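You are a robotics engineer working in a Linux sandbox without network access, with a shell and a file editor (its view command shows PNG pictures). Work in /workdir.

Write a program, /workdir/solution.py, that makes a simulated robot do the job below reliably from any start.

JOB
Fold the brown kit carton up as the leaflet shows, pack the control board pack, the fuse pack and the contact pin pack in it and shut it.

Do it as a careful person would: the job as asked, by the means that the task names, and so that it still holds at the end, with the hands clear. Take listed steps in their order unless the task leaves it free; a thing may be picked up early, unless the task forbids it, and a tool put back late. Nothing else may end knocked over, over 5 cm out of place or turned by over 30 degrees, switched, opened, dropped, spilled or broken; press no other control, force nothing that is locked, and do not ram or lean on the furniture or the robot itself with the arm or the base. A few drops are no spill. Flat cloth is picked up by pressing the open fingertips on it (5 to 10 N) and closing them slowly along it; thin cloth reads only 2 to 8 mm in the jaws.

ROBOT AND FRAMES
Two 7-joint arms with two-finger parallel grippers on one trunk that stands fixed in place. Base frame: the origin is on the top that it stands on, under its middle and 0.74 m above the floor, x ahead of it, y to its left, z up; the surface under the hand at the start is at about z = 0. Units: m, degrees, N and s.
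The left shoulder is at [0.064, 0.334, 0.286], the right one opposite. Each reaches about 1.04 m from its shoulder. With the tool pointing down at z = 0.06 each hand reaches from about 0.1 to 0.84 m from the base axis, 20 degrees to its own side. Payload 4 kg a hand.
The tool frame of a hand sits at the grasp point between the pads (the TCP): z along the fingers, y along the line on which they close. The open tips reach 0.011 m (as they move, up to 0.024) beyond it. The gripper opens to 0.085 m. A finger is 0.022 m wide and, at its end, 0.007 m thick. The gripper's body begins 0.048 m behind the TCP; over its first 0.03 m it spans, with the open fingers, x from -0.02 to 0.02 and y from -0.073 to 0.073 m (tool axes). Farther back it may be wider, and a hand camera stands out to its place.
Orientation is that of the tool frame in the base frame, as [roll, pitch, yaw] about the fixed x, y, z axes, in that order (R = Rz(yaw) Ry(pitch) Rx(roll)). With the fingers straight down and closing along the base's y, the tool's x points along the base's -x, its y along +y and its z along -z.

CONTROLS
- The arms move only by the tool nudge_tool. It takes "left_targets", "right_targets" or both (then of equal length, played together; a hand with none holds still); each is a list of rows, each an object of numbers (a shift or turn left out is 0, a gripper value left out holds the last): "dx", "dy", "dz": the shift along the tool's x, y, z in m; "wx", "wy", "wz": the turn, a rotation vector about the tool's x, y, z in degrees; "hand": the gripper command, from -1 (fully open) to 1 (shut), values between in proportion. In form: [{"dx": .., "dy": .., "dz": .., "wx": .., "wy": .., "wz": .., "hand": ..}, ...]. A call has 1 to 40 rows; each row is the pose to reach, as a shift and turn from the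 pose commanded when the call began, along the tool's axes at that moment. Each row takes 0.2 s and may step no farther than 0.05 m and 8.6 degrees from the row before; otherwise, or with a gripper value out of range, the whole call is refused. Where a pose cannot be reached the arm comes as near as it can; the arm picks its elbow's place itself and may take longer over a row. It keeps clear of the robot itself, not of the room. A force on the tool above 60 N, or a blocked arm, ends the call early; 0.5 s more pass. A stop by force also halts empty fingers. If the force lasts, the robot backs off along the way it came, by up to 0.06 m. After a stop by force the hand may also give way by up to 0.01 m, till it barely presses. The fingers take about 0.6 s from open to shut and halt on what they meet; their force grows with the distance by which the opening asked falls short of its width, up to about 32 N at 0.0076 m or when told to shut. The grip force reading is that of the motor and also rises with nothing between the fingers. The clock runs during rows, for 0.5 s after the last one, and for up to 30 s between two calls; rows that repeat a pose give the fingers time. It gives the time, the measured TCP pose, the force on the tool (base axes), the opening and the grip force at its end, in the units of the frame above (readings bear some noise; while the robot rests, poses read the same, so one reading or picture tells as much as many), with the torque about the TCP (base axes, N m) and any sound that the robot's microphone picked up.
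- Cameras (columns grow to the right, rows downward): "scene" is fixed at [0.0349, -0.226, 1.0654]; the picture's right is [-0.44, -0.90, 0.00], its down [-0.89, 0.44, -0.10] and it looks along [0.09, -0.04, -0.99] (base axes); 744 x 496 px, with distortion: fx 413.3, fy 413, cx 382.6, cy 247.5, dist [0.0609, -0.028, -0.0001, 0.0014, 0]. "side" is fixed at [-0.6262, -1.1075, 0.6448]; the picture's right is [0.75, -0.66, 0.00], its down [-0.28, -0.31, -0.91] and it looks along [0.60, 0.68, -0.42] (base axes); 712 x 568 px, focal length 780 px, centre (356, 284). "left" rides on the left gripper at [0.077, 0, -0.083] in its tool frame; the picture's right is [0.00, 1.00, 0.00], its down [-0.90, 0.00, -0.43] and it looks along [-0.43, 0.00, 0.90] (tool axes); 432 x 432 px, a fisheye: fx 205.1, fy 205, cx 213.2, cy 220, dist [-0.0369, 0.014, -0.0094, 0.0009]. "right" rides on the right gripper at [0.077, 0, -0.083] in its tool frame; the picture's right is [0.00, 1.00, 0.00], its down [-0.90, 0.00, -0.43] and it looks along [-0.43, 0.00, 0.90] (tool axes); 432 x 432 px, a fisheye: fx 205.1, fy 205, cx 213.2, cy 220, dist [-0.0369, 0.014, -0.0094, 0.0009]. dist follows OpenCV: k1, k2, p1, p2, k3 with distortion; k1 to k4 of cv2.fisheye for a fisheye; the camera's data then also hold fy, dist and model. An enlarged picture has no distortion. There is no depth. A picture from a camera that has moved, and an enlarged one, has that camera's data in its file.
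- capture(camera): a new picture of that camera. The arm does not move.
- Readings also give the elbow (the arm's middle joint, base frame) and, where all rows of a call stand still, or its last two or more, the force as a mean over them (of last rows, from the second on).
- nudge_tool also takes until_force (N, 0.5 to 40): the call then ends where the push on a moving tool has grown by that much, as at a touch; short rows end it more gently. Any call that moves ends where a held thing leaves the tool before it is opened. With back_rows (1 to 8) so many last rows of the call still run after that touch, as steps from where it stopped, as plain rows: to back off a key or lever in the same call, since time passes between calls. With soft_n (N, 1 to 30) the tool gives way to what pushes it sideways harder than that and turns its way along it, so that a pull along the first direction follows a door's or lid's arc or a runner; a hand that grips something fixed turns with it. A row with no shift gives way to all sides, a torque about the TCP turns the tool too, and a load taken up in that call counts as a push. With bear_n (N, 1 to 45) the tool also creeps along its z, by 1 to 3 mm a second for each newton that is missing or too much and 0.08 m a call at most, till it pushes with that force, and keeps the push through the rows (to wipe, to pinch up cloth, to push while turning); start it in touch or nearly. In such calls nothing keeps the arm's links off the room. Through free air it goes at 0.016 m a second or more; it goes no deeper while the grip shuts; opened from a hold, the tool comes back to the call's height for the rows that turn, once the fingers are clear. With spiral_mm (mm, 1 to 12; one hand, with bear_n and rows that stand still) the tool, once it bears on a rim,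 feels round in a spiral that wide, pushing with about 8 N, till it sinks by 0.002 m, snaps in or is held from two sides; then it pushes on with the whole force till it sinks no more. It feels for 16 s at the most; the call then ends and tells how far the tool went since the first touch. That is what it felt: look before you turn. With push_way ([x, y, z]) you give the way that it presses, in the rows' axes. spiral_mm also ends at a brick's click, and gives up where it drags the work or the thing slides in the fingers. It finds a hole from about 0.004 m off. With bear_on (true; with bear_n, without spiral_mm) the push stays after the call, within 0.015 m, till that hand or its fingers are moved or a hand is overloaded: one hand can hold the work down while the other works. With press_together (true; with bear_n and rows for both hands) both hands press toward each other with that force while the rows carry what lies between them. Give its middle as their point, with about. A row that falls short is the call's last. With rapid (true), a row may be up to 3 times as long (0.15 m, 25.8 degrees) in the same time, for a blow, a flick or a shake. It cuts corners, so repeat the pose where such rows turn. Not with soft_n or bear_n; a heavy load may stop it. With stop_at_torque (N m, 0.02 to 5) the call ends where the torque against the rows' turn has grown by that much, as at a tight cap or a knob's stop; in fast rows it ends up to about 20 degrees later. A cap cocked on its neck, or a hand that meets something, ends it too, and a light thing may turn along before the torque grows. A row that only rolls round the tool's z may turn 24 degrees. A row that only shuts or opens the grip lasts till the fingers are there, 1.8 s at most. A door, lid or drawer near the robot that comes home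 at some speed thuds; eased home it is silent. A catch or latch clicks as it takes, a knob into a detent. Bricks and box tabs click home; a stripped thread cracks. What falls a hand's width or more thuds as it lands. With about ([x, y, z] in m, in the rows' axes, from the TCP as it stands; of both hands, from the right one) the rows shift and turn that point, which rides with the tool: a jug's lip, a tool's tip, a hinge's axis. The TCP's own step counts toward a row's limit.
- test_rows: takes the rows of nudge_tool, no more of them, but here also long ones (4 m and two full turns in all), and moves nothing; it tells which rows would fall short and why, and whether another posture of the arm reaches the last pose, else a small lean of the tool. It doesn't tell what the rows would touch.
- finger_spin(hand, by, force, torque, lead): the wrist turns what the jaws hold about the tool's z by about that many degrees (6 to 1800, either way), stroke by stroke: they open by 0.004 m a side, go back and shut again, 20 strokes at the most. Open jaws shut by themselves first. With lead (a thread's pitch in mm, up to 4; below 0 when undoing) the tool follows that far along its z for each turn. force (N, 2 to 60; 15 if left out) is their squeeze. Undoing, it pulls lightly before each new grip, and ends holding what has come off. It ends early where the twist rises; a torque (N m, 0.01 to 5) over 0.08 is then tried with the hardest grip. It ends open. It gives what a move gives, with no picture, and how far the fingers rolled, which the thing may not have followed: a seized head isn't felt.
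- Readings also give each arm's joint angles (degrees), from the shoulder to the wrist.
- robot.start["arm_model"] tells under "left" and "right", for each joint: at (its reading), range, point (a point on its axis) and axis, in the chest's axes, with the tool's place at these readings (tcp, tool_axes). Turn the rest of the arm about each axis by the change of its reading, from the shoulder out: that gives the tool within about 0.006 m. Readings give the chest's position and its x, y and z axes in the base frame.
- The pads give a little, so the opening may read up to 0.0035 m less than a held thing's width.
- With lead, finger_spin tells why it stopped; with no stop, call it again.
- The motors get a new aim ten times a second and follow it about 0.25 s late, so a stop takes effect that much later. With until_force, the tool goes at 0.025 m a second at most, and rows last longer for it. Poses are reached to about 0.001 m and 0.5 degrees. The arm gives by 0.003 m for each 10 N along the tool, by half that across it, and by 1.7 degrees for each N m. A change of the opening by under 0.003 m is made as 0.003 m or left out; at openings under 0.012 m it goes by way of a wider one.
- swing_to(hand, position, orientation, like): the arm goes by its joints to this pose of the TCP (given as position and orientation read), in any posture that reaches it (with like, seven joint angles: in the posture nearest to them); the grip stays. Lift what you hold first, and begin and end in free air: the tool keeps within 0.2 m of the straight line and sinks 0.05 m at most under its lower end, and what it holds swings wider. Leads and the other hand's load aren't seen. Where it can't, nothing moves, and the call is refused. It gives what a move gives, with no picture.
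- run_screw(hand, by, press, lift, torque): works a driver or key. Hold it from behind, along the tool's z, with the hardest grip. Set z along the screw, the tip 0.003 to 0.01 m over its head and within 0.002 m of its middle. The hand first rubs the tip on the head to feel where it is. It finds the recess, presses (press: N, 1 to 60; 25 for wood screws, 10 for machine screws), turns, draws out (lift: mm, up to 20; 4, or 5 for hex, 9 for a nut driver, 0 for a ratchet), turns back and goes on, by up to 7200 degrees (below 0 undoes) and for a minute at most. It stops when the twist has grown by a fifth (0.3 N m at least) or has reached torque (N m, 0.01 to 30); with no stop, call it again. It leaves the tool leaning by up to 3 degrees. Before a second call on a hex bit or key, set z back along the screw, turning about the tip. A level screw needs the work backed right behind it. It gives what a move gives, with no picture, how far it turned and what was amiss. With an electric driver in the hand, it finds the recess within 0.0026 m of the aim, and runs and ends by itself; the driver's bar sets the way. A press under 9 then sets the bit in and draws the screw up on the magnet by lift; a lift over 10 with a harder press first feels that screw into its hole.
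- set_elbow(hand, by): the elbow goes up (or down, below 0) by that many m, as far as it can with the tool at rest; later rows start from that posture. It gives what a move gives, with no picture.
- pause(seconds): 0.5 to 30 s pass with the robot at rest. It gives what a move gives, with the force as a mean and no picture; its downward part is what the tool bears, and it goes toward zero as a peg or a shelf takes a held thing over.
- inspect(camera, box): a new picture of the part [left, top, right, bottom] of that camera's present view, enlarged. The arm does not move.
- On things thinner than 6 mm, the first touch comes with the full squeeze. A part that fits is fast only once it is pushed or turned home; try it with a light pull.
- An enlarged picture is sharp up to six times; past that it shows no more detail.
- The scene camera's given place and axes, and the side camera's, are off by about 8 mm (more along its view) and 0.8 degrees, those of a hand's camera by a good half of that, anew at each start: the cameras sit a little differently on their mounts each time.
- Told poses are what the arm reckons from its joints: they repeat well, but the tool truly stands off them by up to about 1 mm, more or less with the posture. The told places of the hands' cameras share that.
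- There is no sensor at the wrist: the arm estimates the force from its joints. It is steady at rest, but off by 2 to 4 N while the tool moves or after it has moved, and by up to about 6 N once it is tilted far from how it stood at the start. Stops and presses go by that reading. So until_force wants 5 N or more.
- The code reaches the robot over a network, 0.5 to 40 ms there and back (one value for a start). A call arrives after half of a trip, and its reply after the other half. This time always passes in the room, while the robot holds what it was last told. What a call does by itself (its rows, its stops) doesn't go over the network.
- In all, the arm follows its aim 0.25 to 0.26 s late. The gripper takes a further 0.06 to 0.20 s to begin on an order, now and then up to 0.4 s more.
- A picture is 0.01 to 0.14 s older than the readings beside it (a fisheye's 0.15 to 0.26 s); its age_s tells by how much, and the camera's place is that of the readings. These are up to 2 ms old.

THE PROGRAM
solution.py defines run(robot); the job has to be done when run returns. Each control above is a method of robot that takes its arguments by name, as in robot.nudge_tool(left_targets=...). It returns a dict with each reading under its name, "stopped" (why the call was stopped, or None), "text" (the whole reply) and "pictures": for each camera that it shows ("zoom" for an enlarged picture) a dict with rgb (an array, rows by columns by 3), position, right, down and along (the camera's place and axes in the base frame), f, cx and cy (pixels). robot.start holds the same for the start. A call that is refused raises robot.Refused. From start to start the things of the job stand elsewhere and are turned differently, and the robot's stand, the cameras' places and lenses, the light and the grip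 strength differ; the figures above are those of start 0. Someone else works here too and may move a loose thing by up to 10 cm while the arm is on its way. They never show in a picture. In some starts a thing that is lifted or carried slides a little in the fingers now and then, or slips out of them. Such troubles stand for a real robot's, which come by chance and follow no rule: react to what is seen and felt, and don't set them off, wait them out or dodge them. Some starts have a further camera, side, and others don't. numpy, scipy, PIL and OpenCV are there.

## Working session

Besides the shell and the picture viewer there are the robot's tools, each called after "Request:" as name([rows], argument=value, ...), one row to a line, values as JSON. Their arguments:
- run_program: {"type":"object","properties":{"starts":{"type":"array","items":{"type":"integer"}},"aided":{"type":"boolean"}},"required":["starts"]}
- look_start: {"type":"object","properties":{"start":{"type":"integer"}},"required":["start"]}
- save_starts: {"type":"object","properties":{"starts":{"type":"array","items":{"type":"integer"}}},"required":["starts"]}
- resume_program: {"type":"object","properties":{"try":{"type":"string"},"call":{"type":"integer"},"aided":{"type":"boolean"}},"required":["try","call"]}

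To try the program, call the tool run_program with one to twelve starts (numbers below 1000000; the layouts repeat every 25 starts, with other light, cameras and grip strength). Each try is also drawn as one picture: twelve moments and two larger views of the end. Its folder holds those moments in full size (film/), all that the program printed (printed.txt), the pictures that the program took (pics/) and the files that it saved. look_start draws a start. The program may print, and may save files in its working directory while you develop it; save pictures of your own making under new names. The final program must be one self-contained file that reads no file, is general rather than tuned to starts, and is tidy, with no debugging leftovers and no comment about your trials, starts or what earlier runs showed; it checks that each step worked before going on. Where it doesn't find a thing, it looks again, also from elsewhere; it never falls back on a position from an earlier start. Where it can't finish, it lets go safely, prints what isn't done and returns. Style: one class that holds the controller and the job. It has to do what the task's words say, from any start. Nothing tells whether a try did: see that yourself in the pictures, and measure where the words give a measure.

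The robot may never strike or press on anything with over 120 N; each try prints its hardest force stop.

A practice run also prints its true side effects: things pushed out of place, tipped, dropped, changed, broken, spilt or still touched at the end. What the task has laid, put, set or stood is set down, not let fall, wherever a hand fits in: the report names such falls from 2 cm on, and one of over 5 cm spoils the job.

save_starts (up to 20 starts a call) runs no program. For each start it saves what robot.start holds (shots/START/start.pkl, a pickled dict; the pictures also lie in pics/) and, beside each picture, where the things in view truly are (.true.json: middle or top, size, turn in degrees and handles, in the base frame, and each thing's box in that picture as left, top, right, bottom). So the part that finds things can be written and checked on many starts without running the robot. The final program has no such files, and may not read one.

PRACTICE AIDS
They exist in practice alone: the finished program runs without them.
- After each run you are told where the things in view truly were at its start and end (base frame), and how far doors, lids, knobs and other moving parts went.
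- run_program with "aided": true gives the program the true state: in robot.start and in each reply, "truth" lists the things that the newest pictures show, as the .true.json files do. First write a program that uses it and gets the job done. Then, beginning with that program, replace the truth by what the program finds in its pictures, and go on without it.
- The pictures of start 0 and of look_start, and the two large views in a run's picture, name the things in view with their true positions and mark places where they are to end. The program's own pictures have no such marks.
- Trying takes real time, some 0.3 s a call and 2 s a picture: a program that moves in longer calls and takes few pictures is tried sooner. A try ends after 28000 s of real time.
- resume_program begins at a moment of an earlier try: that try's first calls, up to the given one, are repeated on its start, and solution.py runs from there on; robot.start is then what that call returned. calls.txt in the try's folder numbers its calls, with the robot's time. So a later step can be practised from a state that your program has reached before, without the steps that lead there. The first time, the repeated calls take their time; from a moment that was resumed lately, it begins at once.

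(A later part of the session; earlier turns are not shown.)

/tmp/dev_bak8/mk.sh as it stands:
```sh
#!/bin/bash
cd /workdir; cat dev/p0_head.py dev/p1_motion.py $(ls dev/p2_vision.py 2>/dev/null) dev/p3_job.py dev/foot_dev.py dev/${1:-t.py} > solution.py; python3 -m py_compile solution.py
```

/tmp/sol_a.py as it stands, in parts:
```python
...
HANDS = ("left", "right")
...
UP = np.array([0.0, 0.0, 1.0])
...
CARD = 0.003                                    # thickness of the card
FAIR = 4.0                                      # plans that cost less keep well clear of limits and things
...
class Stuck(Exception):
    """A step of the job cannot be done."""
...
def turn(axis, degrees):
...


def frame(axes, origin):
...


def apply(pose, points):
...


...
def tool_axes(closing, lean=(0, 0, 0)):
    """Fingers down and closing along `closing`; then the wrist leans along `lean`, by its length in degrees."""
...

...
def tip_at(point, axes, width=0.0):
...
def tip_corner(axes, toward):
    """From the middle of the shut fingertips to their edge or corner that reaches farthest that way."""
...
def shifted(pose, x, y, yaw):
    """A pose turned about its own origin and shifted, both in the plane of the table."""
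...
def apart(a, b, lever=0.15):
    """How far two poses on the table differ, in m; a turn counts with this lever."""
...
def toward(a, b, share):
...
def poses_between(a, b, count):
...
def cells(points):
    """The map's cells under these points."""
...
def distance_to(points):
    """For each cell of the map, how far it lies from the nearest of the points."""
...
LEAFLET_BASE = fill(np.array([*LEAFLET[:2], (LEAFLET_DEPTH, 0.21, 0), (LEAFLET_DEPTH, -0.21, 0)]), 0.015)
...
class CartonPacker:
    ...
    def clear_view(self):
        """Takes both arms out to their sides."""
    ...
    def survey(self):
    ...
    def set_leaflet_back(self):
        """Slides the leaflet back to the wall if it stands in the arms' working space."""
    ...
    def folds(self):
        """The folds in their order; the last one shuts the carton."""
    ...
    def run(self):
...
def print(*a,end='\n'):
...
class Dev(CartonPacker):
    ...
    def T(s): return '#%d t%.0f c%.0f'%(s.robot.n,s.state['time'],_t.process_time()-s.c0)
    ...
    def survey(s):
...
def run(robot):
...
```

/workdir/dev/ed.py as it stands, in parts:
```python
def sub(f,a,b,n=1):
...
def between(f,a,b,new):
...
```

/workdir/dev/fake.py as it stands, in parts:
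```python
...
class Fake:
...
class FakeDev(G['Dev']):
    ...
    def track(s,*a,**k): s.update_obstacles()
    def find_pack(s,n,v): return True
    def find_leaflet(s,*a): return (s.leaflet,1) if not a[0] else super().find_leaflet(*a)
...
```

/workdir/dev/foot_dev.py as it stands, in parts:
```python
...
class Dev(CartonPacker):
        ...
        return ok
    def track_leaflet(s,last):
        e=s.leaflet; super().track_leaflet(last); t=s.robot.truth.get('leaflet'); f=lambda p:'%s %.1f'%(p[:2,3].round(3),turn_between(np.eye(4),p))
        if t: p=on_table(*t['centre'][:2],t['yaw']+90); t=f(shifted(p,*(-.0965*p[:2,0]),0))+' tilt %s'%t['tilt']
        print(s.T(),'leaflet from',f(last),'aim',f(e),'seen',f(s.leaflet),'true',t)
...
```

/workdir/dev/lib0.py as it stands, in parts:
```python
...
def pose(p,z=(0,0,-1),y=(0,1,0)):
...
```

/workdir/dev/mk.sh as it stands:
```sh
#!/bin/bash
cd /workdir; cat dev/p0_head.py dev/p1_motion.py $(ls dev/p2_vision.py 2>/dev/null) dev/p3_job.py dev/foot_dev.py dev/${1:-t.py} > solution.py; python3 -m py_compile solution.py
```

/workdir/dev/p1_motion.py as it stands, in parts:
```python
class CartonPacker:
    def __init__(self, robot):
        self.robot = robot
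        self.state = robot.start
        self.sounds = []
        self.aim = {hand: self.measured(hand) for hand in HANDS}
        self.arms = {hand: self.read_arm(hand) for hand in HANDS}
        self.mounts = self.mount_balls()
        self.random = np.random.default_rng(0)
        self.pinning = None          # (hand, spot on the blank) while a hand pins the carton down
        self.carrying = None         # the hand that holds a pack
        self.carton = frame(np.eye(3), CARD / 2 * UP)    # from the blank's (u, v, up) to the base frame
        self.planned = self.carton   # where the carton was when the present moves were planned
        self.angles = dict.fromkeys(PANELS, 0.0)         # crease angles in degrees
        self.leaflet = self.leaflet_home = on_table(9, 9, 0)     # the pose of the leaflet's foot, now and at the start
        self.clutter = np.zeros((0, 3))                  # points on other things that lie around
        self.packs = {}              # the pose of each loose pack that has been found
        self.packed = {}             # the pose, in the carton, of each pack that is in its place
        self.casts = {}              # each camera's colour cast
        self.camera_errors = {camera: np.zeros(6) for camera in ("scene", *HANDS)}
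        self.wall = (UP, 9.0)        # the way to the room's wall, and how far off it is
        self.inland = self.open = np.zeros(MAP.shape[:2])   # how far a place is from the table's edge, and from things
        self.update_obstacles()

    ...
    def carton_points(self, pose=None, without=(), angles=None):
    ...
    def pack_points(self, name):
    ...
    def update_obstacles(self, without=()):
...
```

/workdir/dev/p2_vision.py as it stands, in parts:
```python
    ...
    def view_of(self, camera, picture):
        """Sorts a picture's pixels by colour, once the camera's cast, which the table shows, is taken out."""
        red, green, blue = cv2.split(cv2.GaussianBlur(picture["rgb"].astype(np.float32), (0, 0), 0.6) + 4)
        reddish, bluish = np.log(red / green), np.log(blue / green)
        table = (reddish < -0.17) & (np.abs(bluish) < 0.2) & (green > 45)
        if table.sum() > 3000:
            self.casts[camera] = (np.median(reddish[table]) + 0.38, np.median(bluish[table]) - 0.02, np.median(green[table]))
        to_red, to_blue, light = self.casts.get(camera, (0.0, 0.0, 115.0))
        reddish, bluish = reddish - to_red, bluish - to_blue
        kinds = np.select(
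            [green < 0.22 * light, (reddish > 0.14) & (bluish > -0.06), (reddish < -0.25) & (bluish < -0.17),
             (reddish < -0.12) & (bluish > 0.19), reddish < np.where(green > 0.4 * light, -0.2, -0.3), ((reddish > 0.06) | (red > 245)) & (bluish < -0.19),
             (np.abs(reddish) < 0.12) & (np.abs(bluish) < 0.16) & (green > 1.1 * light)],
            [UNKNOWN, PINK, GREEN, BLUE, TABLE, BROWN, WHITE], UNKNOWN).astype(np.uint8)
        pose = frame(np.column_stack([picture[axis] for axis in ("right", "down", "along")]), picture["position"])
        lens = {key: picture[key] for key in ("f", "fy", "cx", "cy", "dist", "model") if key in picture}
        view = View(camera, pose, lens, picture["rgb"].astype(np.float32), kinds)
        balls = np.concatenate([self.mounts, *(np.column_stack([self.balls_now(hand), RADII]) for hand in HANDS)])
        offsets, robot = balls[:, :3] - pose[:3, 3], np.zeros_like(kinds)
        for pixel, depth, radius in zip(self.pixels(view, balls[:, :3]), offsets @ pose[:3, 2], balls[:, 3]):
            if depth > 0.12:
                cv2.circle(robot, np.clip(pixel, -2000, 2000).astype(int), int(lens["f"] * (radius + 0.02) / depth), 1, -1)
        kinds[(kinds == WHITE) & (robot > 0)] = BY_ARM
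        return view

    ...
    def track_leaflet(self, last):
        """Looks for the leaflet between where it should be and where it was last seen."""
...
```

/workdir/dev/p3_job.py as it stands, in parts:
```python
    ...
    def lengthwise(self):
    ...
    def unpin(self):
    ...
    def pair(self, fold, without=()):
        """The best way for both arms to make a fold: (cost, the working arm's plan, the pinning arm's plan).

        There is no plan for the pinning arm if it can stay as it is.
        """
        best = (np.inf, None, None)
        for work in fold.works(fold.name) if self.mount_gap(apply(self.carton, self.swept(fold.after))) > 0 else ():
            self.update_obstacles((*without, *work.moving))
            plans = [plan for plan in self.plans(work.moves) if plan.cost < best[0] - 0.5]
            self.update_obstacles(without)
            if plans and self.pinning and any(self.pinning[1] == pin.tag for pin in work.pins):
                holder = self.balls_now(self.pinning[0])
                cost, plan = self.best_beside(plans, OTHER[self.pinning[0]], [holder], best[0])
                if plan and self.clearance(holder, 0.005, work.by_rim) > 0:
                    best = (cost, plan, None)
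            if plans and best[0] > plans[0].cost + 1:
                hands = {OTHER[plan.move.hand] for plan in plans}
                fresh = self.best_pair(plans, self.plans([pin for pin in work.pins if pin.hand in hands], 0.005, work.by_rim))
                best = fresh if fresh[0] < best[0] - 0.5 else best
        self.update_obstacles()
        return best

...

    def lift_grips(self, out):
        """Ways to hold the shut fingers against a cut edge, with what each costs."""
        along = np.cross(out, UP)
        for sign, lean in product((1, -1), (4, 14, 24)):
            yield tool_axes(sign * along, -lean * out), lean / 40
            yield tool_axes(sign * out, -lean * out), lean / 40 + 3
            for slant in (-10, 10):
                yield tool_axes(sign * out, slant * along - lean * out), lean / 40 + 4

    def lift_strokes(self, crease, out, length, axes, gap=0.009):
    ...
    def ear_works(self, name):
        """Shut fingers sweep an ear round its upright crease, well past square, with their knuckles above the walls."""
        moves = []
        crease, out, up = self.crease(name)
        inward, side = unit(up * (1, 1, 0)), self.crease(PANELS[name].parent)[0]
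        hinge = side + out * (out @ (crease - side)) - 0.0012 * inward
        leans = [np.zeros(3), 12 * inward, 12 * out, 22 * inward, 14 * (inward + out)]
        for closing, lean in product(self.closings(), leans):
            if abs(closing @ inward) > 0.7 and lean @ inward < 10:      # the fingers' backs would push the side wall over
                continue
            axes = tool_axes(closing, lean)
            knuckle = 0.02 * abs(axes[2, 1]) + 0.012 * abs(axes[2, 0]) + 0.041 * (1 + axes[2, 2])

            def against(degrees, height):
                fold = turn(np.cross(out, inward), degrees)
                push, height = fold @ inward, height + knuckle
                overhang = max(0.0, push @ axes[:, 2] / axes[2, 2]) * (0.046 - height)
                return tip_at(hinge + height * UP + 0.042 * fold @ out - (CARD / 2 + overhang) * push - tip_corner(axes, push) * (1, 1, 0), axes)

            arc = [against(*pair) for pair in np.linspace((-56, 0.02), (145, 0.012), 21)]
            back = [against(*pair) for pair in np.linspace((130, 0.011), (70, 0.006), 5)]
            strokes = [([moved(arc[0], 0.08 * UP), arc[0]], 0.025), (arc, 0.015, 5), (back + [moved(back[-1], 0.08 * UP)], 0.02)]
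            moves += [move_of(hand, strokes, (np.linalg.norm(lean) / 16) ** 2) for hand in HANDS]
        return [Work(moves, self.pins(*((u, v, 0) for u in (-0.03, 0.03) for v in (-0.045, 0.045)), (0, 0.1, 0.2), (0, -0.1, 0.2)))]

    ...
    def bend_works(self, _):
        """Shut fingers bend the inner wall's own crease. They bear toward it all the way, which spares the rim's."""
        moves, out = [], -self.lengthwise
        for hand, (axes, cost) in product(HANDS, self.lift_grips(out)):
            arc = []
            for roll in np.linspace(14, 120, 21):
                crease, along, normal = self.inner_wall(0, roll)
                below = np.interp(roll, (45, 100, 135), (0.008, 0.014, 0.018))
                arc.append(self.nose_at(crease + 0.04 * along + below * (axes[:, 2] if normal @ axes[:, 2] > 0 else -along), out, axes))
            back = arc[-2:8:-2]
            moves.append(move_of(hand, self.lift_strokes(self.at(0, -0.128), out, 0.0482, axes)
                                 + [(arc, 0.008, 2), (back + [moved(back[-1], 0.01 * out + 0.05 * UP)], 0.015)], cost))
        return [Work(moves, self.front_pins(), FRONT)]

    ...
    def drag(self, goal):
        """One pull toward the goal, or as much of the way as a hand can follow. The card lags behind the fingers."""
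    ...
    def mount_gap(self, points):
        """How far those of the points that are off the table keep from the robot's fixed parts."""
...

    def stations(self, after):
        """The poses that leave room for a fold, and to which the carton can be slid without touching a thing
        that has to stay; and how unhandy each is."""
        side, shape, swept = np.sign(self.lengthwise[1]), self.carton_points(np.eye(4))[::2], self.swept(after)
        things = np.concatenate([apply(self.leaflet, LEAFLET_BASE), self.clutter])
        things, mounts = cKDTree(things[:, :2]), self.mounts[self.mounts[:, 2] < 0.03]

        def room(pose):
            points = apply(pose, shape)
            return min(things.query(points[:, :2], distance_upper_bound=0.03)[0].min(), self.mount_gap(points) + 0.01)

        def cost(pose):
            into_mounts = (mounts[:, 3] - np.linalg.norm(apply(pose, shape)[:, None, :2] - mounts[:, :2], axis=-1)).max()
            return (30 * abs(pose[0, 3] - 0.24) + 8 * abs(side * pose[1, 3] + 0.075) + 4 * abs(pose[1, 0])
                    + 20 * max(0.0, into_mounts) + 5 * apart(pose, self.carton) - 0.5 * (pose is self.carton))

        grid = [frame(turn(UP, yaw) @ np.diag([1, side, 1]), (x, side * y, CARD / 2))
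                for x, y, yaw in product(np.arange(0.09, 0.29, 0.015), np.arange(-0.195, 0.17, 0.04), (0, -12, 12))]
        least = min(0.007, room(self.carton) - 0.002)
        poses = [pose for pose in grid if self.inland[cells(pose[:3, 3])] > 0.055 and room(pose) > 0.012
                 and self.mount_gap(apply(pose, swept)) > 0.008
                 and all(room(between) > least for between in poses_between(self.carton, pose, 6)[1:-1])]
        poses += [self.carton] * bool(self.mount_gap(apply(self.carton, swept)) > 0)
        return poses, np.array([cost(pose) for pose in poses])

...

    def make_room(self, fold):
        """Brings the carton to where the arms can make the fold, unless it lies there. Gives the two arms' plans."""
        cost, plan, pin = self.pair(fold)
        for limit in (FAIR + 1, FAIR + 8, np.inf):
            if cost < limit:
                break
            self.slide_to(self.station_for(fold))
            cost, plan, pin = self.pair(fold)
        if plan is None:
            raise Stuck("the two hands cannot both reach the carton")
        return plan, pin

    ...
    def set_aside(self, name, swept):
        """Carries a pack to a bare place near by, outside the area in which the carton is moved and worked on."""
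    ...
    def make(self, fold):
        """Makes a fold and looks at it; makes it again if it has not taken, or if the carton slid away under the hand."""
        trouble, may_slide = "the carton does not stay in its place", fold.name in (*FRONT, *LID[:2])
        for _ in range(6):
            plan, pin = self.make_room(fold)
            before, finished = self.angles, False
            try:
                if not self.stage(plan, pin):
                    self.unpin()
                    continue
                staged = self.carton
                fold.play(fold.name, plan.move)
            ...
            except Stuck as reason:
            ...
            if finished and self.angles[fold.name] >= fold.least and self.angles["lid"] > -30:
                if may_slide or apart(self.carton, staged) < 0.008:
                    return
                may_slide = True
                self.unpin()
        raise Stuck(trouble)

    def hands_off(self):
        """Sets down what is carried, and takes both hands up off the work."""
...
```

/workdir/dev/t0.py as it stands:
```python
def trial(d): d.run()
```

View /workdir/dev/s1.png

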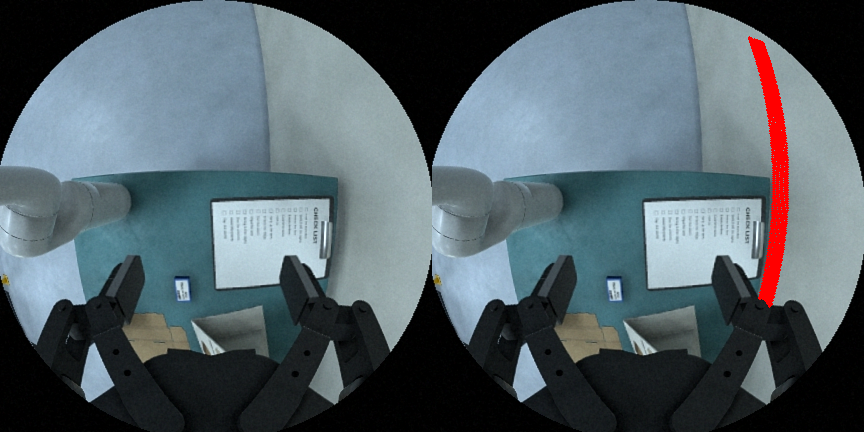

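```bash
cd /workdir/dev; export OMP_NUM_THREADS=1 OPENBLAS_NUM_THREADS=1; cat > /tmp/cast.py <<'E'
import glob,cv2,numpy as np,collections,sys
for D in sorted(glob.glob('/workdir/runs/077_start*')+glob.glob('/workdir/runs/069_start*')):
    R=collections.defaultdict(list)
    for f in sorted(glob.glob(D+'/pics/*.png')):
        cam=f[:-4].split('_')[-1]
        if cam not in('scene','left','right'): continue
        rgb=cv2.imread(f)[:,:,::-1]
        red, green, blue = cv2.split(cv2.GaussianBlur(rgb.astype(np.float32), (0, 0), 0.6) + 4)
        reddish, bluish = np.log(red / green), np.log(blue / green)
        t = (reddish < -0.17) & (np.abs(bluish) < 0.2) & (green > 45)
        if t.sum()>3000:
            t2=t&(reddish<np.sort(reddish[t])[1500]+0.17)
            R[cam].append([np.median(x[k]) for k in(t,t2) for x in (reddish,bluish,green)])
    s=D[-11:]
    for c in sorted(R):
        a=np.array(R[c]); m=np.median(a,0); e=np.abs(a-m).max(0); s+=' | %s %.2f %.2f %3.0f old %.2f %.2f new %.2f %.2f %2.0f'%(c[0],*m[3:],e[0],e[1],e[3],e[4],e[5])
    print(s)
E
python3 /tmp/cast.py
```

```text
069_start25 | l -0.31 0.02 108 old 0.05 0.03 new 0.05 0.03 51 | r -0.42 0.07 104 old 0.06 0.02 new 0.06 0.02 30 | s -0.39 0.04 106 old 0.00 0.00 new 0.00 0.00  5
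069_start28 | l -0.42 0.07 126 old 0.05 0.01 new 0.05 0.01 40 | r -0.44 0.07 116 old 0.07 0.01 new 0.07 0.01 35 | s -0.43 0.08 107 old 0.01 0.00 new 0.01 0.00 11
069_start37 | l -0.40 0.02 133 old 0.04 0.01 new 0.04 0.01 47 | r -0.45 0.03 127 old 0.07 0.01 new 0.06 0.01 37 | s -0.35 -0.01 104 old 0.00 0.00 new 0.00 0.00  2
069_start39 | l -0.38 0.01 115 old 0.04 0.01 new 0.04 0.01 35 | r -0.43 0.03 119 old 0.05 0.03 new 0.05 0.03 63 | s -0.41 0.01  89 old 0.01 0.00 new 0.01 0.00  4
069_start41 | l -0.39 -0.01 152 old 0.06 0.01 new 0.06 0.01 38 | r -0.42 0.01 127 old 0.09 0.00 new 0.09 0.00 29 | s -0.41 0.00 131 old 0.01 0.00 new 0.01 0.00  5
069_start43 | l -0.31 -0.03 130 old 0.05 0.00 new 0.05 0.00 31 | r -0.37 0.01 115 old 0.05 0.02 new 0.05 0.03 46 | s -0.38 0.01  99 old 0.01 0.00 new 0.01 0.00  3
069_start46 | l -0.40 0.02 146 old 0.05 0.01 new 0.04 0.01 42 | r -0.36 -0.01 125 old 0.09 0.03 new 0.09 0.03 67 | s -0.40 0.01 105 old 0.00 0.00 new 0.00 0.00  3
069_start48 | l -0.29 -0.08 135 old 0.05 0.01 new 0.05 0.01 38 | r -0.35 -0.05 136 old 0.06 0.02 new 0.06 0.02 66 | s -0.34 -0.04 126 old 0.00 0.00 new 0.00 0.00  4
069_start49 | l -0.40 0.04 104 old 0.05 0.02 new 0.04 0.02 40 | r -0.44 0.08 110 old 0.07 0.02 new 0.08 0.02 55 | s -0.47 0.08 105 old 0.00 0.00 new 0.00 0.00  2
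069_start59 | l -0.45 0.06 141 old 0.04 0.02 new 0.04 0.02 76 | r -0.45 0.05 120 old 0.09 0.03 new 0.09 0.03 66 | s -0.44 0.04 111 old 0.00 0.00 new 0.00 0.00  2
069_start67 | l -0.37 -0.03 138 old 0.06 0.01 new 0.06 0.01 40 | r -0.34 -0.07 126 old 0.09 0.03 new 0.09 0.03 66 | s -0.43 -0.02 103 old 0.01 0.00 new 0.01 0.00 11
069_start80 | l -0.37 -0.01 153 old 0.05 0.01 new 0.05 0.01 52 | r -0.39 -0.02 145 old 0.07 0.03 new 0.07 0.03 92 | s -0.38 -0.02 123 old 0.00 0.00 new 0.00 0.00 11
077_start27 | l -0.37 -0.05 102 old 0.04 0.01 new 0.05 0.01 28 | r -0.32 -0.06 110 old 0.06 0.02 new 0.06 0.02 42 | s -0.37 -0.02 108 old 0.01 0.00 new 0.01 0.00  6
077_start28 | l -0.42 0.07 121 old 0.07 0.01 new 0.07 0.01 40 | r -0.44 0.07 118 old 0.08 0.01 new 0.08 0.01 36 | s -0.43 0.08 103 old 0.00 0.00 new 0.00 0.00  6
077_start33 | l -0.50 0.09 104 old 0.23 0.01 new 0.03 0.00  7 | r -0.43 0.03 117 old 0.01 0.00 new 0.02 0.00 10 | s -0.50 0.07  88 old 0.00 0.00 new 0.00 0.00  1
077_start36 | l -0.35 0.01 125 old 0.04 0.01 new 0.05 0.01 35 | r -0.42 0.05 118 old 0.05 0.02 new 0.05 0.02 45 | s -0.43 0.04 135 old 0.00 0.00 new 0.00 0.00  2
077_start37 | l -0.41 0.02 127 old 0.05 0.01 new 0.05 0.01 41 | r -0.44 0.03 126 old 0.06 0.02 new 0.06 0.02 65 | s -0.35 -0.01 100 old 0.01 0.00 new 0.01 0.00  5
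077_start43 | l -0.31 -0.03 120 old 0.06 0.02 new 0.05 0.02 61 | r -0.40 0.01 102 old 0.04 0.01 new 0.04 0.01 27 | s -0.38 0.01  93 old 0.01 0.00 new 0.01 0.00  8
077_start44 | l -0.36 -0.04 118 old 0.06 0.02 new 0.05 0.02 45 | r -0.37 -0.02 120 old 0.05 0.03 new 0.05 0.03 52 | s -0.38 -0.01 121 old 0.01 0.00 new 0.01 0.00  6
077_start45 | l -0.42 0.05  93 old 0.04 0.02 new 0.04 0.02 31 | r -0.41 0.03 111 old 0.03 0.02 new 0.03 0.02 35 | s -0.41 0.06  94 old 0.01 0.00 new 0.01 0.00  3
077_start46 | l -0.41 0.02 128 old 0.04 0.01 new 0.04 0.01 37 | r -0.36 -0.01 127 old 0.05 0.01 new 0.05 0.01 24 | s -0.40 0.01 105 old 0.00 0.00 new 0.00 0.00  3
077_start47 | l -0.36 -0.03 101 old 0.05 0.02 new 0.04 0.02 29 | r -0.35 -0.02  88 old 0.05 0.02 new 0.06 0.02 35 | s -0.39 -0.03  98 old 0.00 0.00 new 0.00 0.00  4
077_start49 | l -0.41 0.04 111 old 0.06 0.01 new 0.06 0.01 34 | r -0.44 0.07 110 old 0.08 0.02 new 0.08 0.02 54 | s -0.47 0.08 105 old 0.01 0.00 new 0.01 0.00  4
077_start59 | l -0.45 0.06 123 old 0.06 0.01 new 0.06 0.01 32 | r -0.45 0.05 122 old 0.07 0.01 new 0.06 0.01 19 | s -0.44 0.04 111 old 0.00 0.00 new 0.00 0.00  2
```

```bash
cd /workdir/dev; export OMP_NUM_THREADS=1 OPENBLAS_NUM_THREADS=1; cat ed.py; python3 - <<'E'
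from ed import *
sub(V,"""        if table.sum() > 3000:
""","""        if table.sum() > 3000:
            table &= reddish < np.sort(reddish[table])[1500] + 0.17
""")
# ears
sub(J,"""            def against(degrees, height):
""","""            def against(degrees, height, reach=0.042):
""")
sub(J,"""                return tip_at(hinge + height * UP + 0.042 * fold @ out - (CARD / 2 + overhang) * push - tip_corner(axes, push) * (1, 1, 0), axes)

            arc = [against(*pair) for pair in np.linspace((-56, 0.02), (145, 0.012), 21)]
""","""                return tip_at(hinge + height * UP + reach * fold @ out - (CARD / 2 + overhang + tip_corner(axes, push) @ push) * push, axes)

            arc = [against(*place) for place in places]
""")
sub(J,'''        """Shut fingers sweep an ear round its upright crease, well past square, with their knuckles above the walls."""
        moves = []
''','''        """Shut fingers sweep an ear round its upright crease, well past square, with their knuckles above the walls.

        Near square they rise and draw toward the crease, which keeps the ear's corner out of the slots in the floor.
        """
        moves, sweep = [], np.linspace(-56, 145, 21)
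        places = np.column_stack([sweep, np.interp(sweep, (-56, 60, 112, 145), (0.02, 0.014, 0.018, 0.012)),
                                  np.interp(sweep, (-56, 0, 55, 112, 145), (0.042, 0.047, 0.046, 0.034, 0.042))])
''')
# lean costs
sub(J,"""            yield tool_axes(sign * along, -lean * out), lean / 40
            yield tool_axes(sign * out, -lean * out), lean / 40 + 3
            for slant in (-10, 10):
                yield tool_axes(sign * out, slant * along - lean * out), lean / 40 + 4
""","""            yield tool_axes(sign * along, -lean * out), (lean / fair_lean) ** 2
            for slant in (0, -10, 10):
                yield tool_axes(sign * out, slant * along - lean * out), (lean / fair_lean) ** 2 + 3 + abs(slant) / 10
""")
sub(J,"def lift_grips(self, out):","def lift_grips(self, out, fair_lean=20):")
sub(J,"""        for hand, (axes, cost) in product(HANDS, self.lift_grips(out)):
            arc = []
""","""        for hand, (axes, cost) in product(HANDS, self.lift_grips(out, 11)):
            arc = []
""")
sub(J,"""            plans = [plan for plan in self.plans(work.moves) if plan.cost < best[0] - 0.5]
""","""            moves = [move._replace(cost=move.cost * (1 + 2 * self.setbacks)) for move in work.moves]
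            plans = [plan for plan in self.plans(moves) if plan.cost < best[0] - 0.5]
""")
sub(M,"""        self.carrying = None         # the hand""","""        self.setbacks = 0            # how often the present fold has not taken; each time a good grip counts for more
        self.carrying = None         # the hand""")
sub(J,"""        for _ in range(6):
            plan, pin = self.make_room(fold)
""","""        for _ in range(6):
            plan, pin = self.make_room(fold)
""")
sub(J,"""                if may_slide or apart(self.carton, staged) < 0.008:
                    return
                may_slide = True
                self.unpin()
""","""                if may_slide or apart(self.carton, staged) < 0.008:
                    self.setbacks = 0
                    return
                may_slide = True
                self.unpin()
            self.setbacks += 1
""")
between(J,"    def stations(self, after):","    def make_room(self, fold):",'''    def room(self, poses):
        """How far the carton keeps, at each of these poses, from the things that have to stay and from the robot."""
        shape, things = self.carton_points(np.eye(4)), distance_to(np.concatenate([apply(self.leaflet, LEAFLET_BASE), self.clutter]))
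        return np.array([min(things[cells(points)].min(), self.mount_gap(points) + 0.01) for points in (apply(pose, shape) for pose in poses)])

    def first_stop(self, start, goal):
        """The goal if the carton can be slid straight to it, or else the corner of a way with two legs; None if it cannot get there."""
        sideways = (goal - start)[1, 3]
        stops = [goal, shifted(goal, 0, -sideways, 0), shifted(start, 0, sideways, 0)]
        rooms = self.room([pose for stop in stops for leg in ((start, stop), (stop, goal)) for pose in poses_between(*leg, 9)]).reshape(3, -1)
        best = (np.minimum(rooms.min(1), 0.02) - (0, 0.003, 0.003)).argmax()
        return stops[best] if rooms[best].min() > min(0.007, rooms[0, 0] - 0.004) else None

    def stations(self, after):
        """The poses that leave room for a fold, and how unhandy each is."""
        side, shape, swept = np.sign(self.lengthwise[1]), self.carton_points(np.eye(4))[::2], self.swept(after)
        mounts = self.mounts[self.mounts[:, 2] < 0.03]

        def cost(pose):
            into_mounts = (mounts[:, 3] - np.linalg.norm(apply(pose, shape)[:, None, :2] - mounts[:, :2], axis=-1)).max()
            return (30 * abs(pose[0, 3] - 0.24) + 8 * abs(side * pose[1, 3] + 0.075) + 4 * abs(pose[1, 0])
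                    + 20 * max(0.0, into_mounts) + 5 * apart(pose, self.carton) - 0.5 * (pose is self.carton))

        grid = [frame(turn(UP, yaw) @ np.diag([1, side, 1]), (x, side * y, CARD / 2))
                for x, y, yaw in product(np.arange(0.09, 0.29, 0.015), np.arange(-0.195, 0.17, 0.04), (0, -12, 12))]
        poses = [pose for pose, room in zip(grid, self.room(grid))
                 if self.inland[cells(pose[:3, 3])] > 0.055 and room > 0.009 and self.mount_gap(apply(pose, swept)) > 0.008]
        poses += [self.carton] * bool(self.mount_gap(apply(self.carton, swept)) > 0)
        return poses, np.array([cost(pose) for pose in poses])

    def station_for(self, fold):
        """The handiest pose in which the arms can make the fold, once the packs are out of the way."""
        here, pinning, best = self.carton, self.pinning, (np.inf, None)
        poses, costs = self.stations(fold.after)
        places, self.pinning = np.reshape(poses, (-1, 4, 4))[:, :2, 3], None
        for tried in range(min(60, len(poses))):
            k = costs.argmin()
            self.carton, costs[k] = poses[k], np.inf
            costs += 1.5 * np.exp(-(((places - places[k]) / (0.02, 0.06)) ** 2).sum(1))
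            if self.first_stop(here, self.carton) is not None:
                best = min(best, (self.pair(fold, tuple(self.packs))[0], self.carton), key=lambda pair: pair[0])
            if best[0] < FAIR + tried / 6:
                break
        self.carton, self.pinning = here, pinning
        self.update_obstacles()
        if best[1] is None:
            raise Stuck("there is no place where both hands reach the carton")
        return best[1]

    def slide_to(self, goal):
        """Sets the packs that are in the way aside, and slides the carton to the goal."""
        for _ in range(7):
            stop = self.first_stop(self.carton, goal)
            stop = goal if stop is None else stop
            swept = np.concatenate([self.carton_points(pose) for pose in poses_between(self.carton, stop, 8)])
            for name in list(self.packs):
                if cKDTree(swept[:, :2]).query(self.pack_points(name)[:, :2])[0].min() < 0.05:
                    self.set_aside(name, swept)
            if apart(self.carton, goal) < 0.008:
                return
            self.drag(stop)

''')
sub('fake.py',"    def find_pack(s,n,v): return True","""    def track_leaflet(s,last):
        s.leaflet=toward(s.leaflet,last,min(1,0.014/max(1e-6,np.linalg.norm((last-s.leaflet)[:2,3])))); s.update_obstacles(); print('leaflet',s.leaflet[:2,3].round(3))
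    def find_pack(s,n,v): return True""")
E
grep -n "def between" -A6 ed.py; ./mk.sh t0.py; (timeout 550 python3 fake.py '[20]' > /tmp/o1 2>&1 &  timeout 550 python3 fake.py '[21,11]' > /tmp/o2 2>&1; wait); cat /tmp/o1 /tmp/o2 | cut -c1-220
```

```text
def sub(f,a,b,n=1):
    s=open(f).read(); assert s.count(a)>=1,(f,a); open(f,'w').write(s.replace(a,b) if n==0 else s.replace(a,b,n))
def between(f,a,b,new):
    s=open(f).read(); i=s.index(a); j=s.index(b,i) if b else len(s); open(f,'w').write(s[:i]+new+s[j:])
H,M,V,J,D=['/workdir/dev/'+f for f in('p0_head.py','p1_motion.py','p2_vision.py','p3_job.py','foot_dev.py')]
3:def between(f,a,b,new):
4-    s=open(f).read(); i=s.index(a); j=s.index(b,i) if b else len(s); open(f,'w').write(s[:i]+new+s[j:])
5-H,M,V,J,D=['/workdir/dev/'+f for f in('p0_head.py','p1_motion.py','p2_vision.py','p3_job.py','foot_dev.py')]
----- 20
start [ 0.09 -0.15] -4 side -1.0 {'board': [0.28, -0.54], 'fuse': [0.12, -0.59], 'pin': [0.07, 0.19]}
leaflet [ 0.351 -0.144]
#10 t16 c6 station far side [0.105 0.075] 0 
#30 t41 c6 aside pin [ 0.35 -0.66]
#65 t98 c14 station near side [0.09  0.195] 0 
Stopped, since there is no place where both hands reach the carton. Not done: folding the far front ear, folding the far back ear, folding the near front ear, folding the near back ear, folding the inner, folding the fro
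 fs:3.0 ns:2.9
#103 t155 c17 END
----- 21
start [ 0.14 -0.17] 3 side 1.0 {'board': [0.07, 0.23], 'fuse': [0.29, 0.16], 'pin': [0.21, -0.43]}
#3 t3 c2 station far side [ 0.24  -0.075] 0 
#21 t26 c2 aside board [ 0.26 -0.54]
#40 t50 c3 aside fuse [ 0.14 -0.63]
#152 t229 c14 station inner [ 0.27  -0.075] 0 
#253 t391 c26 station back [0.24  0.005] 0 
#294 t444 c28 packed board [-35. -13.]
#311 t466 c28 packed fuse [33. 45.]
#326 t485 c28 packed pin [ 37. -20.]
 fs:1.3 ns:2.8 ffe:1.0 fbe:1.0 nfe:2.7 nbe:3.0 i:2.7 i:4.4 f:2.3 r:1.4 f:1.6 nw:1.0 fw:2.5 b:2.9 l:3.4
#351 t527 c28 END
----- 11
start [ 0.15 -0.16] -3 side -1.0 {'board': [0.26, -0.6], 'fuse': [0.1, -0.56], 'pin': [0.07, 0.09]}
leaflet [ 0.396 -0.256]
#11 t20 c5 station far side [ 0.18  -0.045] 0 
#31 t46 c6 aside pin [ 0.11 -0.69]
#67 t101 c15 station near side [ 0.24  -0.085] 0 
#138 t208 c24 station near back ear [ 0.21  -0.045] 0 
#241 t363 c30 station near wing [0.21  0.035] 0 
#270 t406 c34 station far wing [0.195 0.075] 0 
#304 t454 c37 station back [ 0.24  -0.005] 0 
#356 t521 c42 packed board [-35. -13.]
#376 t546 c44 packed fuse [33. 45.]
#396 t571 c47 packed pin [ 37. -20.]
leaflet [ 0.305 -0.253]
 fs:3.1 ns:2.7 ffe:1.0 fbe:2.6 nfe:3.0 nbe:1.4 i:1.9 i:0.9 f:0.4 r:2.9 f:4.0 nw:2.7 fw:3.6 b:2.8 l:3.7
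#439 t641 c48 END
```

```bash
cd /workdir/dev; export OMP_NUM_THREADS=1 OPENBLAS_NUM_THREADS=1
cat > maps.py <<'E'
import sys,time; sys.path.insert(0,'/workdir/dev')
from fake import *
i=int(sys.argv[1]); f=Fake(i); f.i=i; d=FakeDev(f); d.survey(); d.set_leaflet_back(); d.clear_view(); d.packs={}
if os.environ.get('NOCLIP'): d.clutter=d.clutter[d.clutter[:,1]<0]
only=eval(sys.argv[2]) if len(sys.argv)>2 else range(99)
for n,fold in enumerate(d.folds()):
    if n in only:
        t=time.time(); here=d.carton; poses,_=d.stations(fold.after); T={}
        for p in poses:
            if p is here: continue
            d.carton=p; c=d.pair(fold)[0]; k=(round(p[0,3],3),round(p[1,3],3)); T[k]=min(T.get(k,(np.inf,'')),(c,' -+'[int(round(p[1,0]*5))]))
        d.carton=here; X=sorted({k[0] for k in T}); Y=sorted({k[1] for k in T})
        print(fold.name.ljust(15)[:15],''.join('%6.3f'%y for y in Y),'%.0fs'%(time.time()-t))
        for x in X: print(' '*9,'%.3f'%x,''.join('      ' if (x,y) not in T else '    . ' if T[x,y][0]>99 else '%5.1f%s'%T[x,y] for y in Y),flush=True)
    d.angles={**d.angles,**fold.after}
E
cp ../solution.py /tmp/sol_a.py
SOL=/tmp/sol_a.py nohup python3 maps.py 20 > /tmp/m20 2>&1 &
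SOL=/tmp/sol_a.py nohup python3 maps.py 10 > /tmp/m10 2>&1 &
cat > t.py <<'E'
def trial(d):
    base=d.ear_works; lean=22 if int(d.state['left_position'][0]*1e4)%3 else 12
    def ear_works(name):
        W=base(name)
        if name!='far front ear' or d.setbacks: return W
        return [w._replace(moves=[m._replace(cost=0 if abs(m.cost-(lean/16)**2)<.01 and abs(m.steps[0].pose[:3,2]@d.across)>.1 else 3) for m in w.moves]) for w in W]
    d.ear_works=ear_works; d.run()
E
./mk.sh t.py
```

```text
(no output)
```

Request:
run_program(starts=[46,59,33,43,29,31,38,42,32,40,50,26], aided=true)

```text
start 46: the program ran to its end; ended at 1154 s after 717 calls; force stops 0; side effects: none; picture: runs/078_start46/film.png
truly, at the start (base frame, m): brown kit carton middle [0.143, -0.172, 0.002], turned 3.0 degrees; control board pack middle [0.07, 0.226, 0.01], turned -89.0 degrees; brown kit carton inside top [0.143, -0.17, 0.003], turned 3.0 degrees; fuse pack middle [0.29, 0.155, 0.009], turned 168.0 degrees; contact pin pack middle [0.209, -0.434, 0.009], turned 177.0 degrees; brown kit carton right back ear middle [0.253, -0.066, 0.002], turned to 0.0 degrees (shut 90.0, open 0.0); brown kit carton right front ear middle [0.264, -0.268, 0.002], turned to -0.0 degrees (shut 90.0, open 0.0); brown kit carton right lid wing middle [0.238, 0.033, 0.002], turned to 0.0 degrees (shut 90.0, open 0.0); brown kit carton right side middle [0.259, -0.166, 0.002], turned to 0.0 degrees (shut 90.0, open 0.0); brown kit carton inner wall middle [0.151, -0.327, 0.002], turned to 0.0 degrees (shut 90.0, open 0.0)
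truly, at the end (base frame, m): brown kit carton middle [0.241, 0.165, 0.002], turned 0.0 degrees; control board pack middle [0.23, -0.542, 0.01], turned -90.0 degrees; brown kit carton inside top [0.241, 0.167, 0.003], turned 0.0 degrees; fuse pack middle [0.141, -0.659, 0.009], turned 2.0 degrees; contact pin pack middle [0.209, -0.434, 0.009], turned 177.0 degrees; brown kit carton right lid wing middle [0.327, 0.364, 0.02], turned to 94.2 degrees (shut 90.0, open 0.0); brown kit carton right back ear middle [0.308, 0.249, 0.026], turned to 66.8 degrees (shut 90.0, open 0.0); brown kit carton lid flap middle [0.242, 0.444, 0.017], turned to 53.6 degrees (shut 90.0, open 0.0); brown kit carton lid middle [0.242, 0.361, 0.002], turned to 0.0 degrees (shut 90.0, open 0.0); brown kit carton right side middle [0.333, 0.165, 0.026], turned to 89.2 degrees (shut 90.0, open 0.0); brown kit carton back wall middle [0.241, 0.266, 0.002], turned to -0.0 degrees (shut 90.0, open 0.0)
truly, parts that move: brown kit carton right back ear turns from 90 (shut) to 0 (open) degrees: 0 at the start, -51.6 to 144.4 on the way, 66.8 at the end; brown kit carton right front ear turns from 90 (shut) to 0 (open) degrees: -0 at the start, -51.7 to 149.3 on the way, 89.6 at the end; brown kit carton right lid wing turns from 90 (shut) to 0 (open) degrees: 0 at the start, 0 to 160.1 on the way, 94.2 at the end; brown kit carton right side turns from 90 (shut) to 0 (open) degrees: 0 at the start, 0 to 152.7 on the way, 89.2 at the end; brown kit carton inner wall turns from 90 (shut) to 0 (open) degrees: 0 at the start, 0 to 124.5 on the way, 91.7 at the end; brown kit carton lid flap turns from 90 (shut) to 0 (open) degrees: 0 at the start, 0 to 94.9 on the way, 53.6 at the end; brown kit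 carton lid turns from 90 (shut) to 0 (open) degrees: 0 at the start, -0.3 to 3.9 on the way, 0 at the end; brown kit carton back wall turns from 90 (shut) to 0 (open) degrees: -0 at the start, -5.1 to 0.5 on the way, -0 at the end

start 59: the program ran to its end; ended at 1112 s after 679 calls; force stops 0; side effects: none; picture: runs/078_start59/film.png
truly, at the start (base frame, m): brown kit carton middle [0.247, -0.14, 0.002], turned 1.0 degrees; control board pack middle [0.272, 0.276, 0.01], turned 76.0 degrees; brown kit carton inside top [0.247, -0.138, 0.003], turned 1.0 degrees; fuse pack middle [0.078, 0.138, 0.009], turned -92.0 degrees; contact pin pack middle [0.254, -0.38, 0.009], turned -10.0 degrees; brown kit carton right lid wing middle [0.348, 0.062, 0.002], turned to 0.0 degrees (shut 90.0, open 0.0); brown kit carton right back ear middle [0.36, -0.037, 0.002], turned to 0.0 degrees (shut 90.0, open 0.0); brown kit carton lid middle [0.242, 0.056, 0.002], turned to 0.0 degrees (shut 90.0, open 0.0); brown kit carton lid flap middle [0.24, 0.147, 0.002], turned to 0.0 degrees (shut 90.0, open 0.0); brown kit carton back wall middle [0.245, -0.039, 0.002], turned to -0.0 degrees (shut 90.0, open 0.0); brown kit carton right side middle [0.363, -0.137, 0.002], turned to 0.0 degrees (shut 90.0, open 0.0); brown kit carton right front ear middle [0.365, -0.24, 0.002], turned to -0.0 degrees (shut 90.0, open 0.0); brown kit carton inner wall middle [0.251, -0.295, 0.002], turned to 0.0 degrees (shut 90.0, open 0.0); brown kit carton wall top middle [0.25, -0.268, 0.002], turned to -0.0 degrees (shut 90.0, open 0.0); brown kit carton left lid wing middle [0.137, 0.057, 0.002], turned to 0.0 degrees (shut 90.0, open 0.0); brown kit carton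 front wall middle [0.25, -0.241, 0.002], turned to -0.0 degrees (shut 90.0, open 0.0)
truly, at the end (base frame, m): brown kit carton middle [0.249, 0.074, 0.002], turned 0.0 degrees; control board pack middle [0.213, 0.06, 0.013], turned -90.0 degrees; brown kit carton inside top [0.249, 0.075, 0.003], turned 0.0 degrees; fuse pack middle [0.281, 0.12, 0.012], turned -179.0 degrees; contact pin pack middle [0.286, 0.053, 0.012], turned -90.0 degrees; brown kit carton wall top middle [0.249, 0.0, 0.05], turned to 88.3 degrees (shut 90.0, open 0.0); brown kit carton lid middle [0.249, 0.08, 0.047], turned to 93.8 degrees (shut 90.0, open 0.0); brown kit carton right front ear middle [0.312, 0.0, 0.026], turned to 89.6 degrees (shut 90.0, open 0.0); brown kit carton front wall middle [0.249, -0.003, 0.026], turned to 89.4 degrees (shut 90.0, open 0.0); brown kit carton back wall middle [0.249, 0.151, 0.026], turned to 87.9 degrees (shut 90.0, open 0.0); brown kit carton inner wall middle [0.249, 0.004, 0.026], turned to 90.8 degrees (shut 90.0, open 0.0); brown kit carton lid flap middle [0.249, 0.008, 0.026], turned to 86.0 degrees (shut 90.0, open 0.0); brown kit carton right back ear middle [0.314, 0.147, 0.026], turned to 89.4 degrees (shut 90.0, open 0.0); brown kit carton right lid wing middle [0.336, 0.078, 0.029], turned to 90.6 degrees (shut 90.0, open 0.0); brown kit carton left back ear middle [0.184, 0.147, 0.026], turned to 89.4 degrees (shut 90.0, open 0.0); brown kit carton right side middle [0.341, 0.074, 0.026], turned to 89.5 degrees (shut 90.0, open 0.0)
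truly, parts that move: brown kit carton right lid wing turns from 90 (shut) to 0 (open) degrees: 0 at the start, 0 to 159.2 on the way, 90.6 at the end; brown kit carton right back ear turns from 90 (shut) to 0 (open) degrees: 0 at the start, -60.1 to 146.4 on the way, 89.4 at the end; brown kit carton lid turns from 90 (shut) to 0 (open) degrees: 0 at the start, -9.8 to 93.8 on the way, 93.8 at the end; brown kit carton lid flap turns from 90 (shut) to 0 (open) degrees: 0 at the start, 0 to 107.8 on the way, 86 at the end; brown kit carton back wall turns from 90 (shut) to 0 (open) degrees: -0 at the start, -4.5 to 90.5 on the way, 87.9 at the end; brown kit carton right side turns from 90 (shut) to 0 (open) degrees: 0 at the start, 0 to 155.2 on the way, 89.5 at the end; brown kit carton right front ear turns from 90 (shut) to 0 (open) degrees: -0 at the start, -60.1 to 145.6 on the way, 89.6 at the end; brown kit carton inner wall turns from 90 (shut) to 0 (open) degrees: 0 at the start, 0 to 124.7 on the way, 90.8 at the end

start 33: the program ran to its end; ended at 1434 s after 888 calls; force stops 0; side effects: none; picture: runs/078_start33/film.png
truly, at the start (base frame, m): brown kit carton middle [0.102, -0.155, 0.002], turned -174.0 degrees; control board pack middle [0.27, -0.575, 0.01], turned 112.0 degrees; brown kit carton inside top [0.102, -0.157, 0.003], turned -174.0 degrees; fuse pack middle [0.045, -0.641, 0.009], turned -130.0 degrees; contact pin pack middle [0.229, 0.116, 0.009], turned 93.0 degrees; leaflet middle [0.386, -0.165, 0.133], turned -77.0 degrees; tape dispenser middle [0.53, -0.73, 0.036], turned -80.0 degrees; brown kit carton left front ear middle [0.206, -0.041, 0.002], turned to -0.0 degrees (shut 90.0, open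 0.0); brown kit carton left side middle [0.217, -0.143, 0.002], turned to 0.0 degrees (shut 90.0, open 0.0); brown kit carton left back ear middle [0.227, -0.243, 0.002], turned to 0.0 degrees (shut 90.0, open 0.0); brown kit carton front wall middle [0.091, -0.055, 0.002], turned to -0.0 degrees (shut 90.0, open 0.0); brown kit carton wall top middle [0.089, -0.028, 0.002], turned to -0.0 degrees (shut 90.0, open 0.0); brown kit carton inner wall middle [0.086, -0.001, 0.002], turned to 0.0 degrees (shut 90.0, open 0.0); clipboard middle [0.46, 0.23, 0.009], turned -87.0 degrees; brown kit carton left lid wing middle [0.228, -0.343, 0.002], turned to 0.0 degrees (shut 90.0, open 0.0); brown kit carton back wall middle [0.113, -0.256, 0.002], turned to -0.0 degrees (shut 90.0, open 0.0)
truly, at the end (base frame, m): brown kit carton middle [0.176, -0.126, 0.002], turned -167.0 degrees; control board pack middle [0.138, -0.121, 0.013], turned -77.0 degrees; brown kit carton inside top [0.176, -0.128, 0.003], turned -167.0 degrees; fuse pack middle [0.219, -0.164, 0.012], turned 14.0 degrees; contact pin pack middle [0.208, -0.099, 0.012], turned 103.0 degrees; leaflet middle [0.38, -0.163, 0.133], turned -76.0 degrees; brown kit carton lid middle [0.177, -0.133, 0.047], turned to 94.8 degrees (shut 90.0, open 0.0); clipboard middle [0.46, 0.23, 0.009], turned -87.0 degrees; brown kit carton left back ear middle [0.255, -0.184, 0.026], turned to 89.4 degrees (shut 90.0, open 0.0); brown kit carton back wall middle [0.193, -0.202, 0.026], turned to 87.5 degrees (shut 90.0, open 0.0); brown kit carton left lid wing middle [0.261, -0.112, 0.028], turned to 90.1 degrees (shut 90.0, open 0.0); brown kit carton left front ear middle [0.22, -0.041, 0.026], turned to 89.6 degrees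 (shut 90.0, open 0.0); brown kit carton left side middle [0.265, -0.106, 0.026], turned to 89.6 degrees (shut 90.0, open 0.0); brown kit carton wall top middle [0.159, -0.055, 0.05], turned to 88.8 degrees (shut 90.0, open 0.0); brown kit carton right back ear middle [0.129, -0.213, 0.026], turned to 89.4 degrees (shut 90.0, open 0.0); brown kit carton right lid wing middle [0.094, -0.15, 0.028], turned to 95.7 degrees (shut 90.0, open 0.0)
truly, parts that move: brown kit carton left front ear turns from 90 (shut) to 0 (open) degrees: -0 at the start, -63.5 to 144 on the way, 89.6 at the end; brown kit carton left side turns from 90 (shut) to 0 (open) degrees: 0 at the start, 0 to 156.2 on the way, 89.6 at the end; brown kit carton left back ear turns from 90 (shut) to 0 (open) degrees: 0 at the start, -63.5 to 145.4 on the way, 89.4 at the end; brown kit carton front wall turns from 90 (shut) to 0 (open) degrees: -0 at the start, -4.7 to 90.6 on the way, 89.4 at the end; brown kit carton wall top turns from 90 (shut) to 0 (open) degrees: -0 at the start, -0 to 90.3 on the way, 88.8 at the end; brown kit carton inner wall turns from 90 (shut) to 0 (open) degrees: 0 at the start, 0 to 119.7 on the way, 90.4 at the end; brown kit carton left lid wing turns from 90 (shut) to 0 (open) degrees: 0 at the start, 0 to 164 on the way, 90.1 at the end; brown kit carton back wall turns from 90 (shut) to 0 (open) degrees: -0 at the start, -3.6 to 90.5 on the way, 87.5 at the end

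start 43: the program ran to its end; ended at 1183 s after 742 calls; force stops 0; side effects: none; picture: runs/078_start43/film.png
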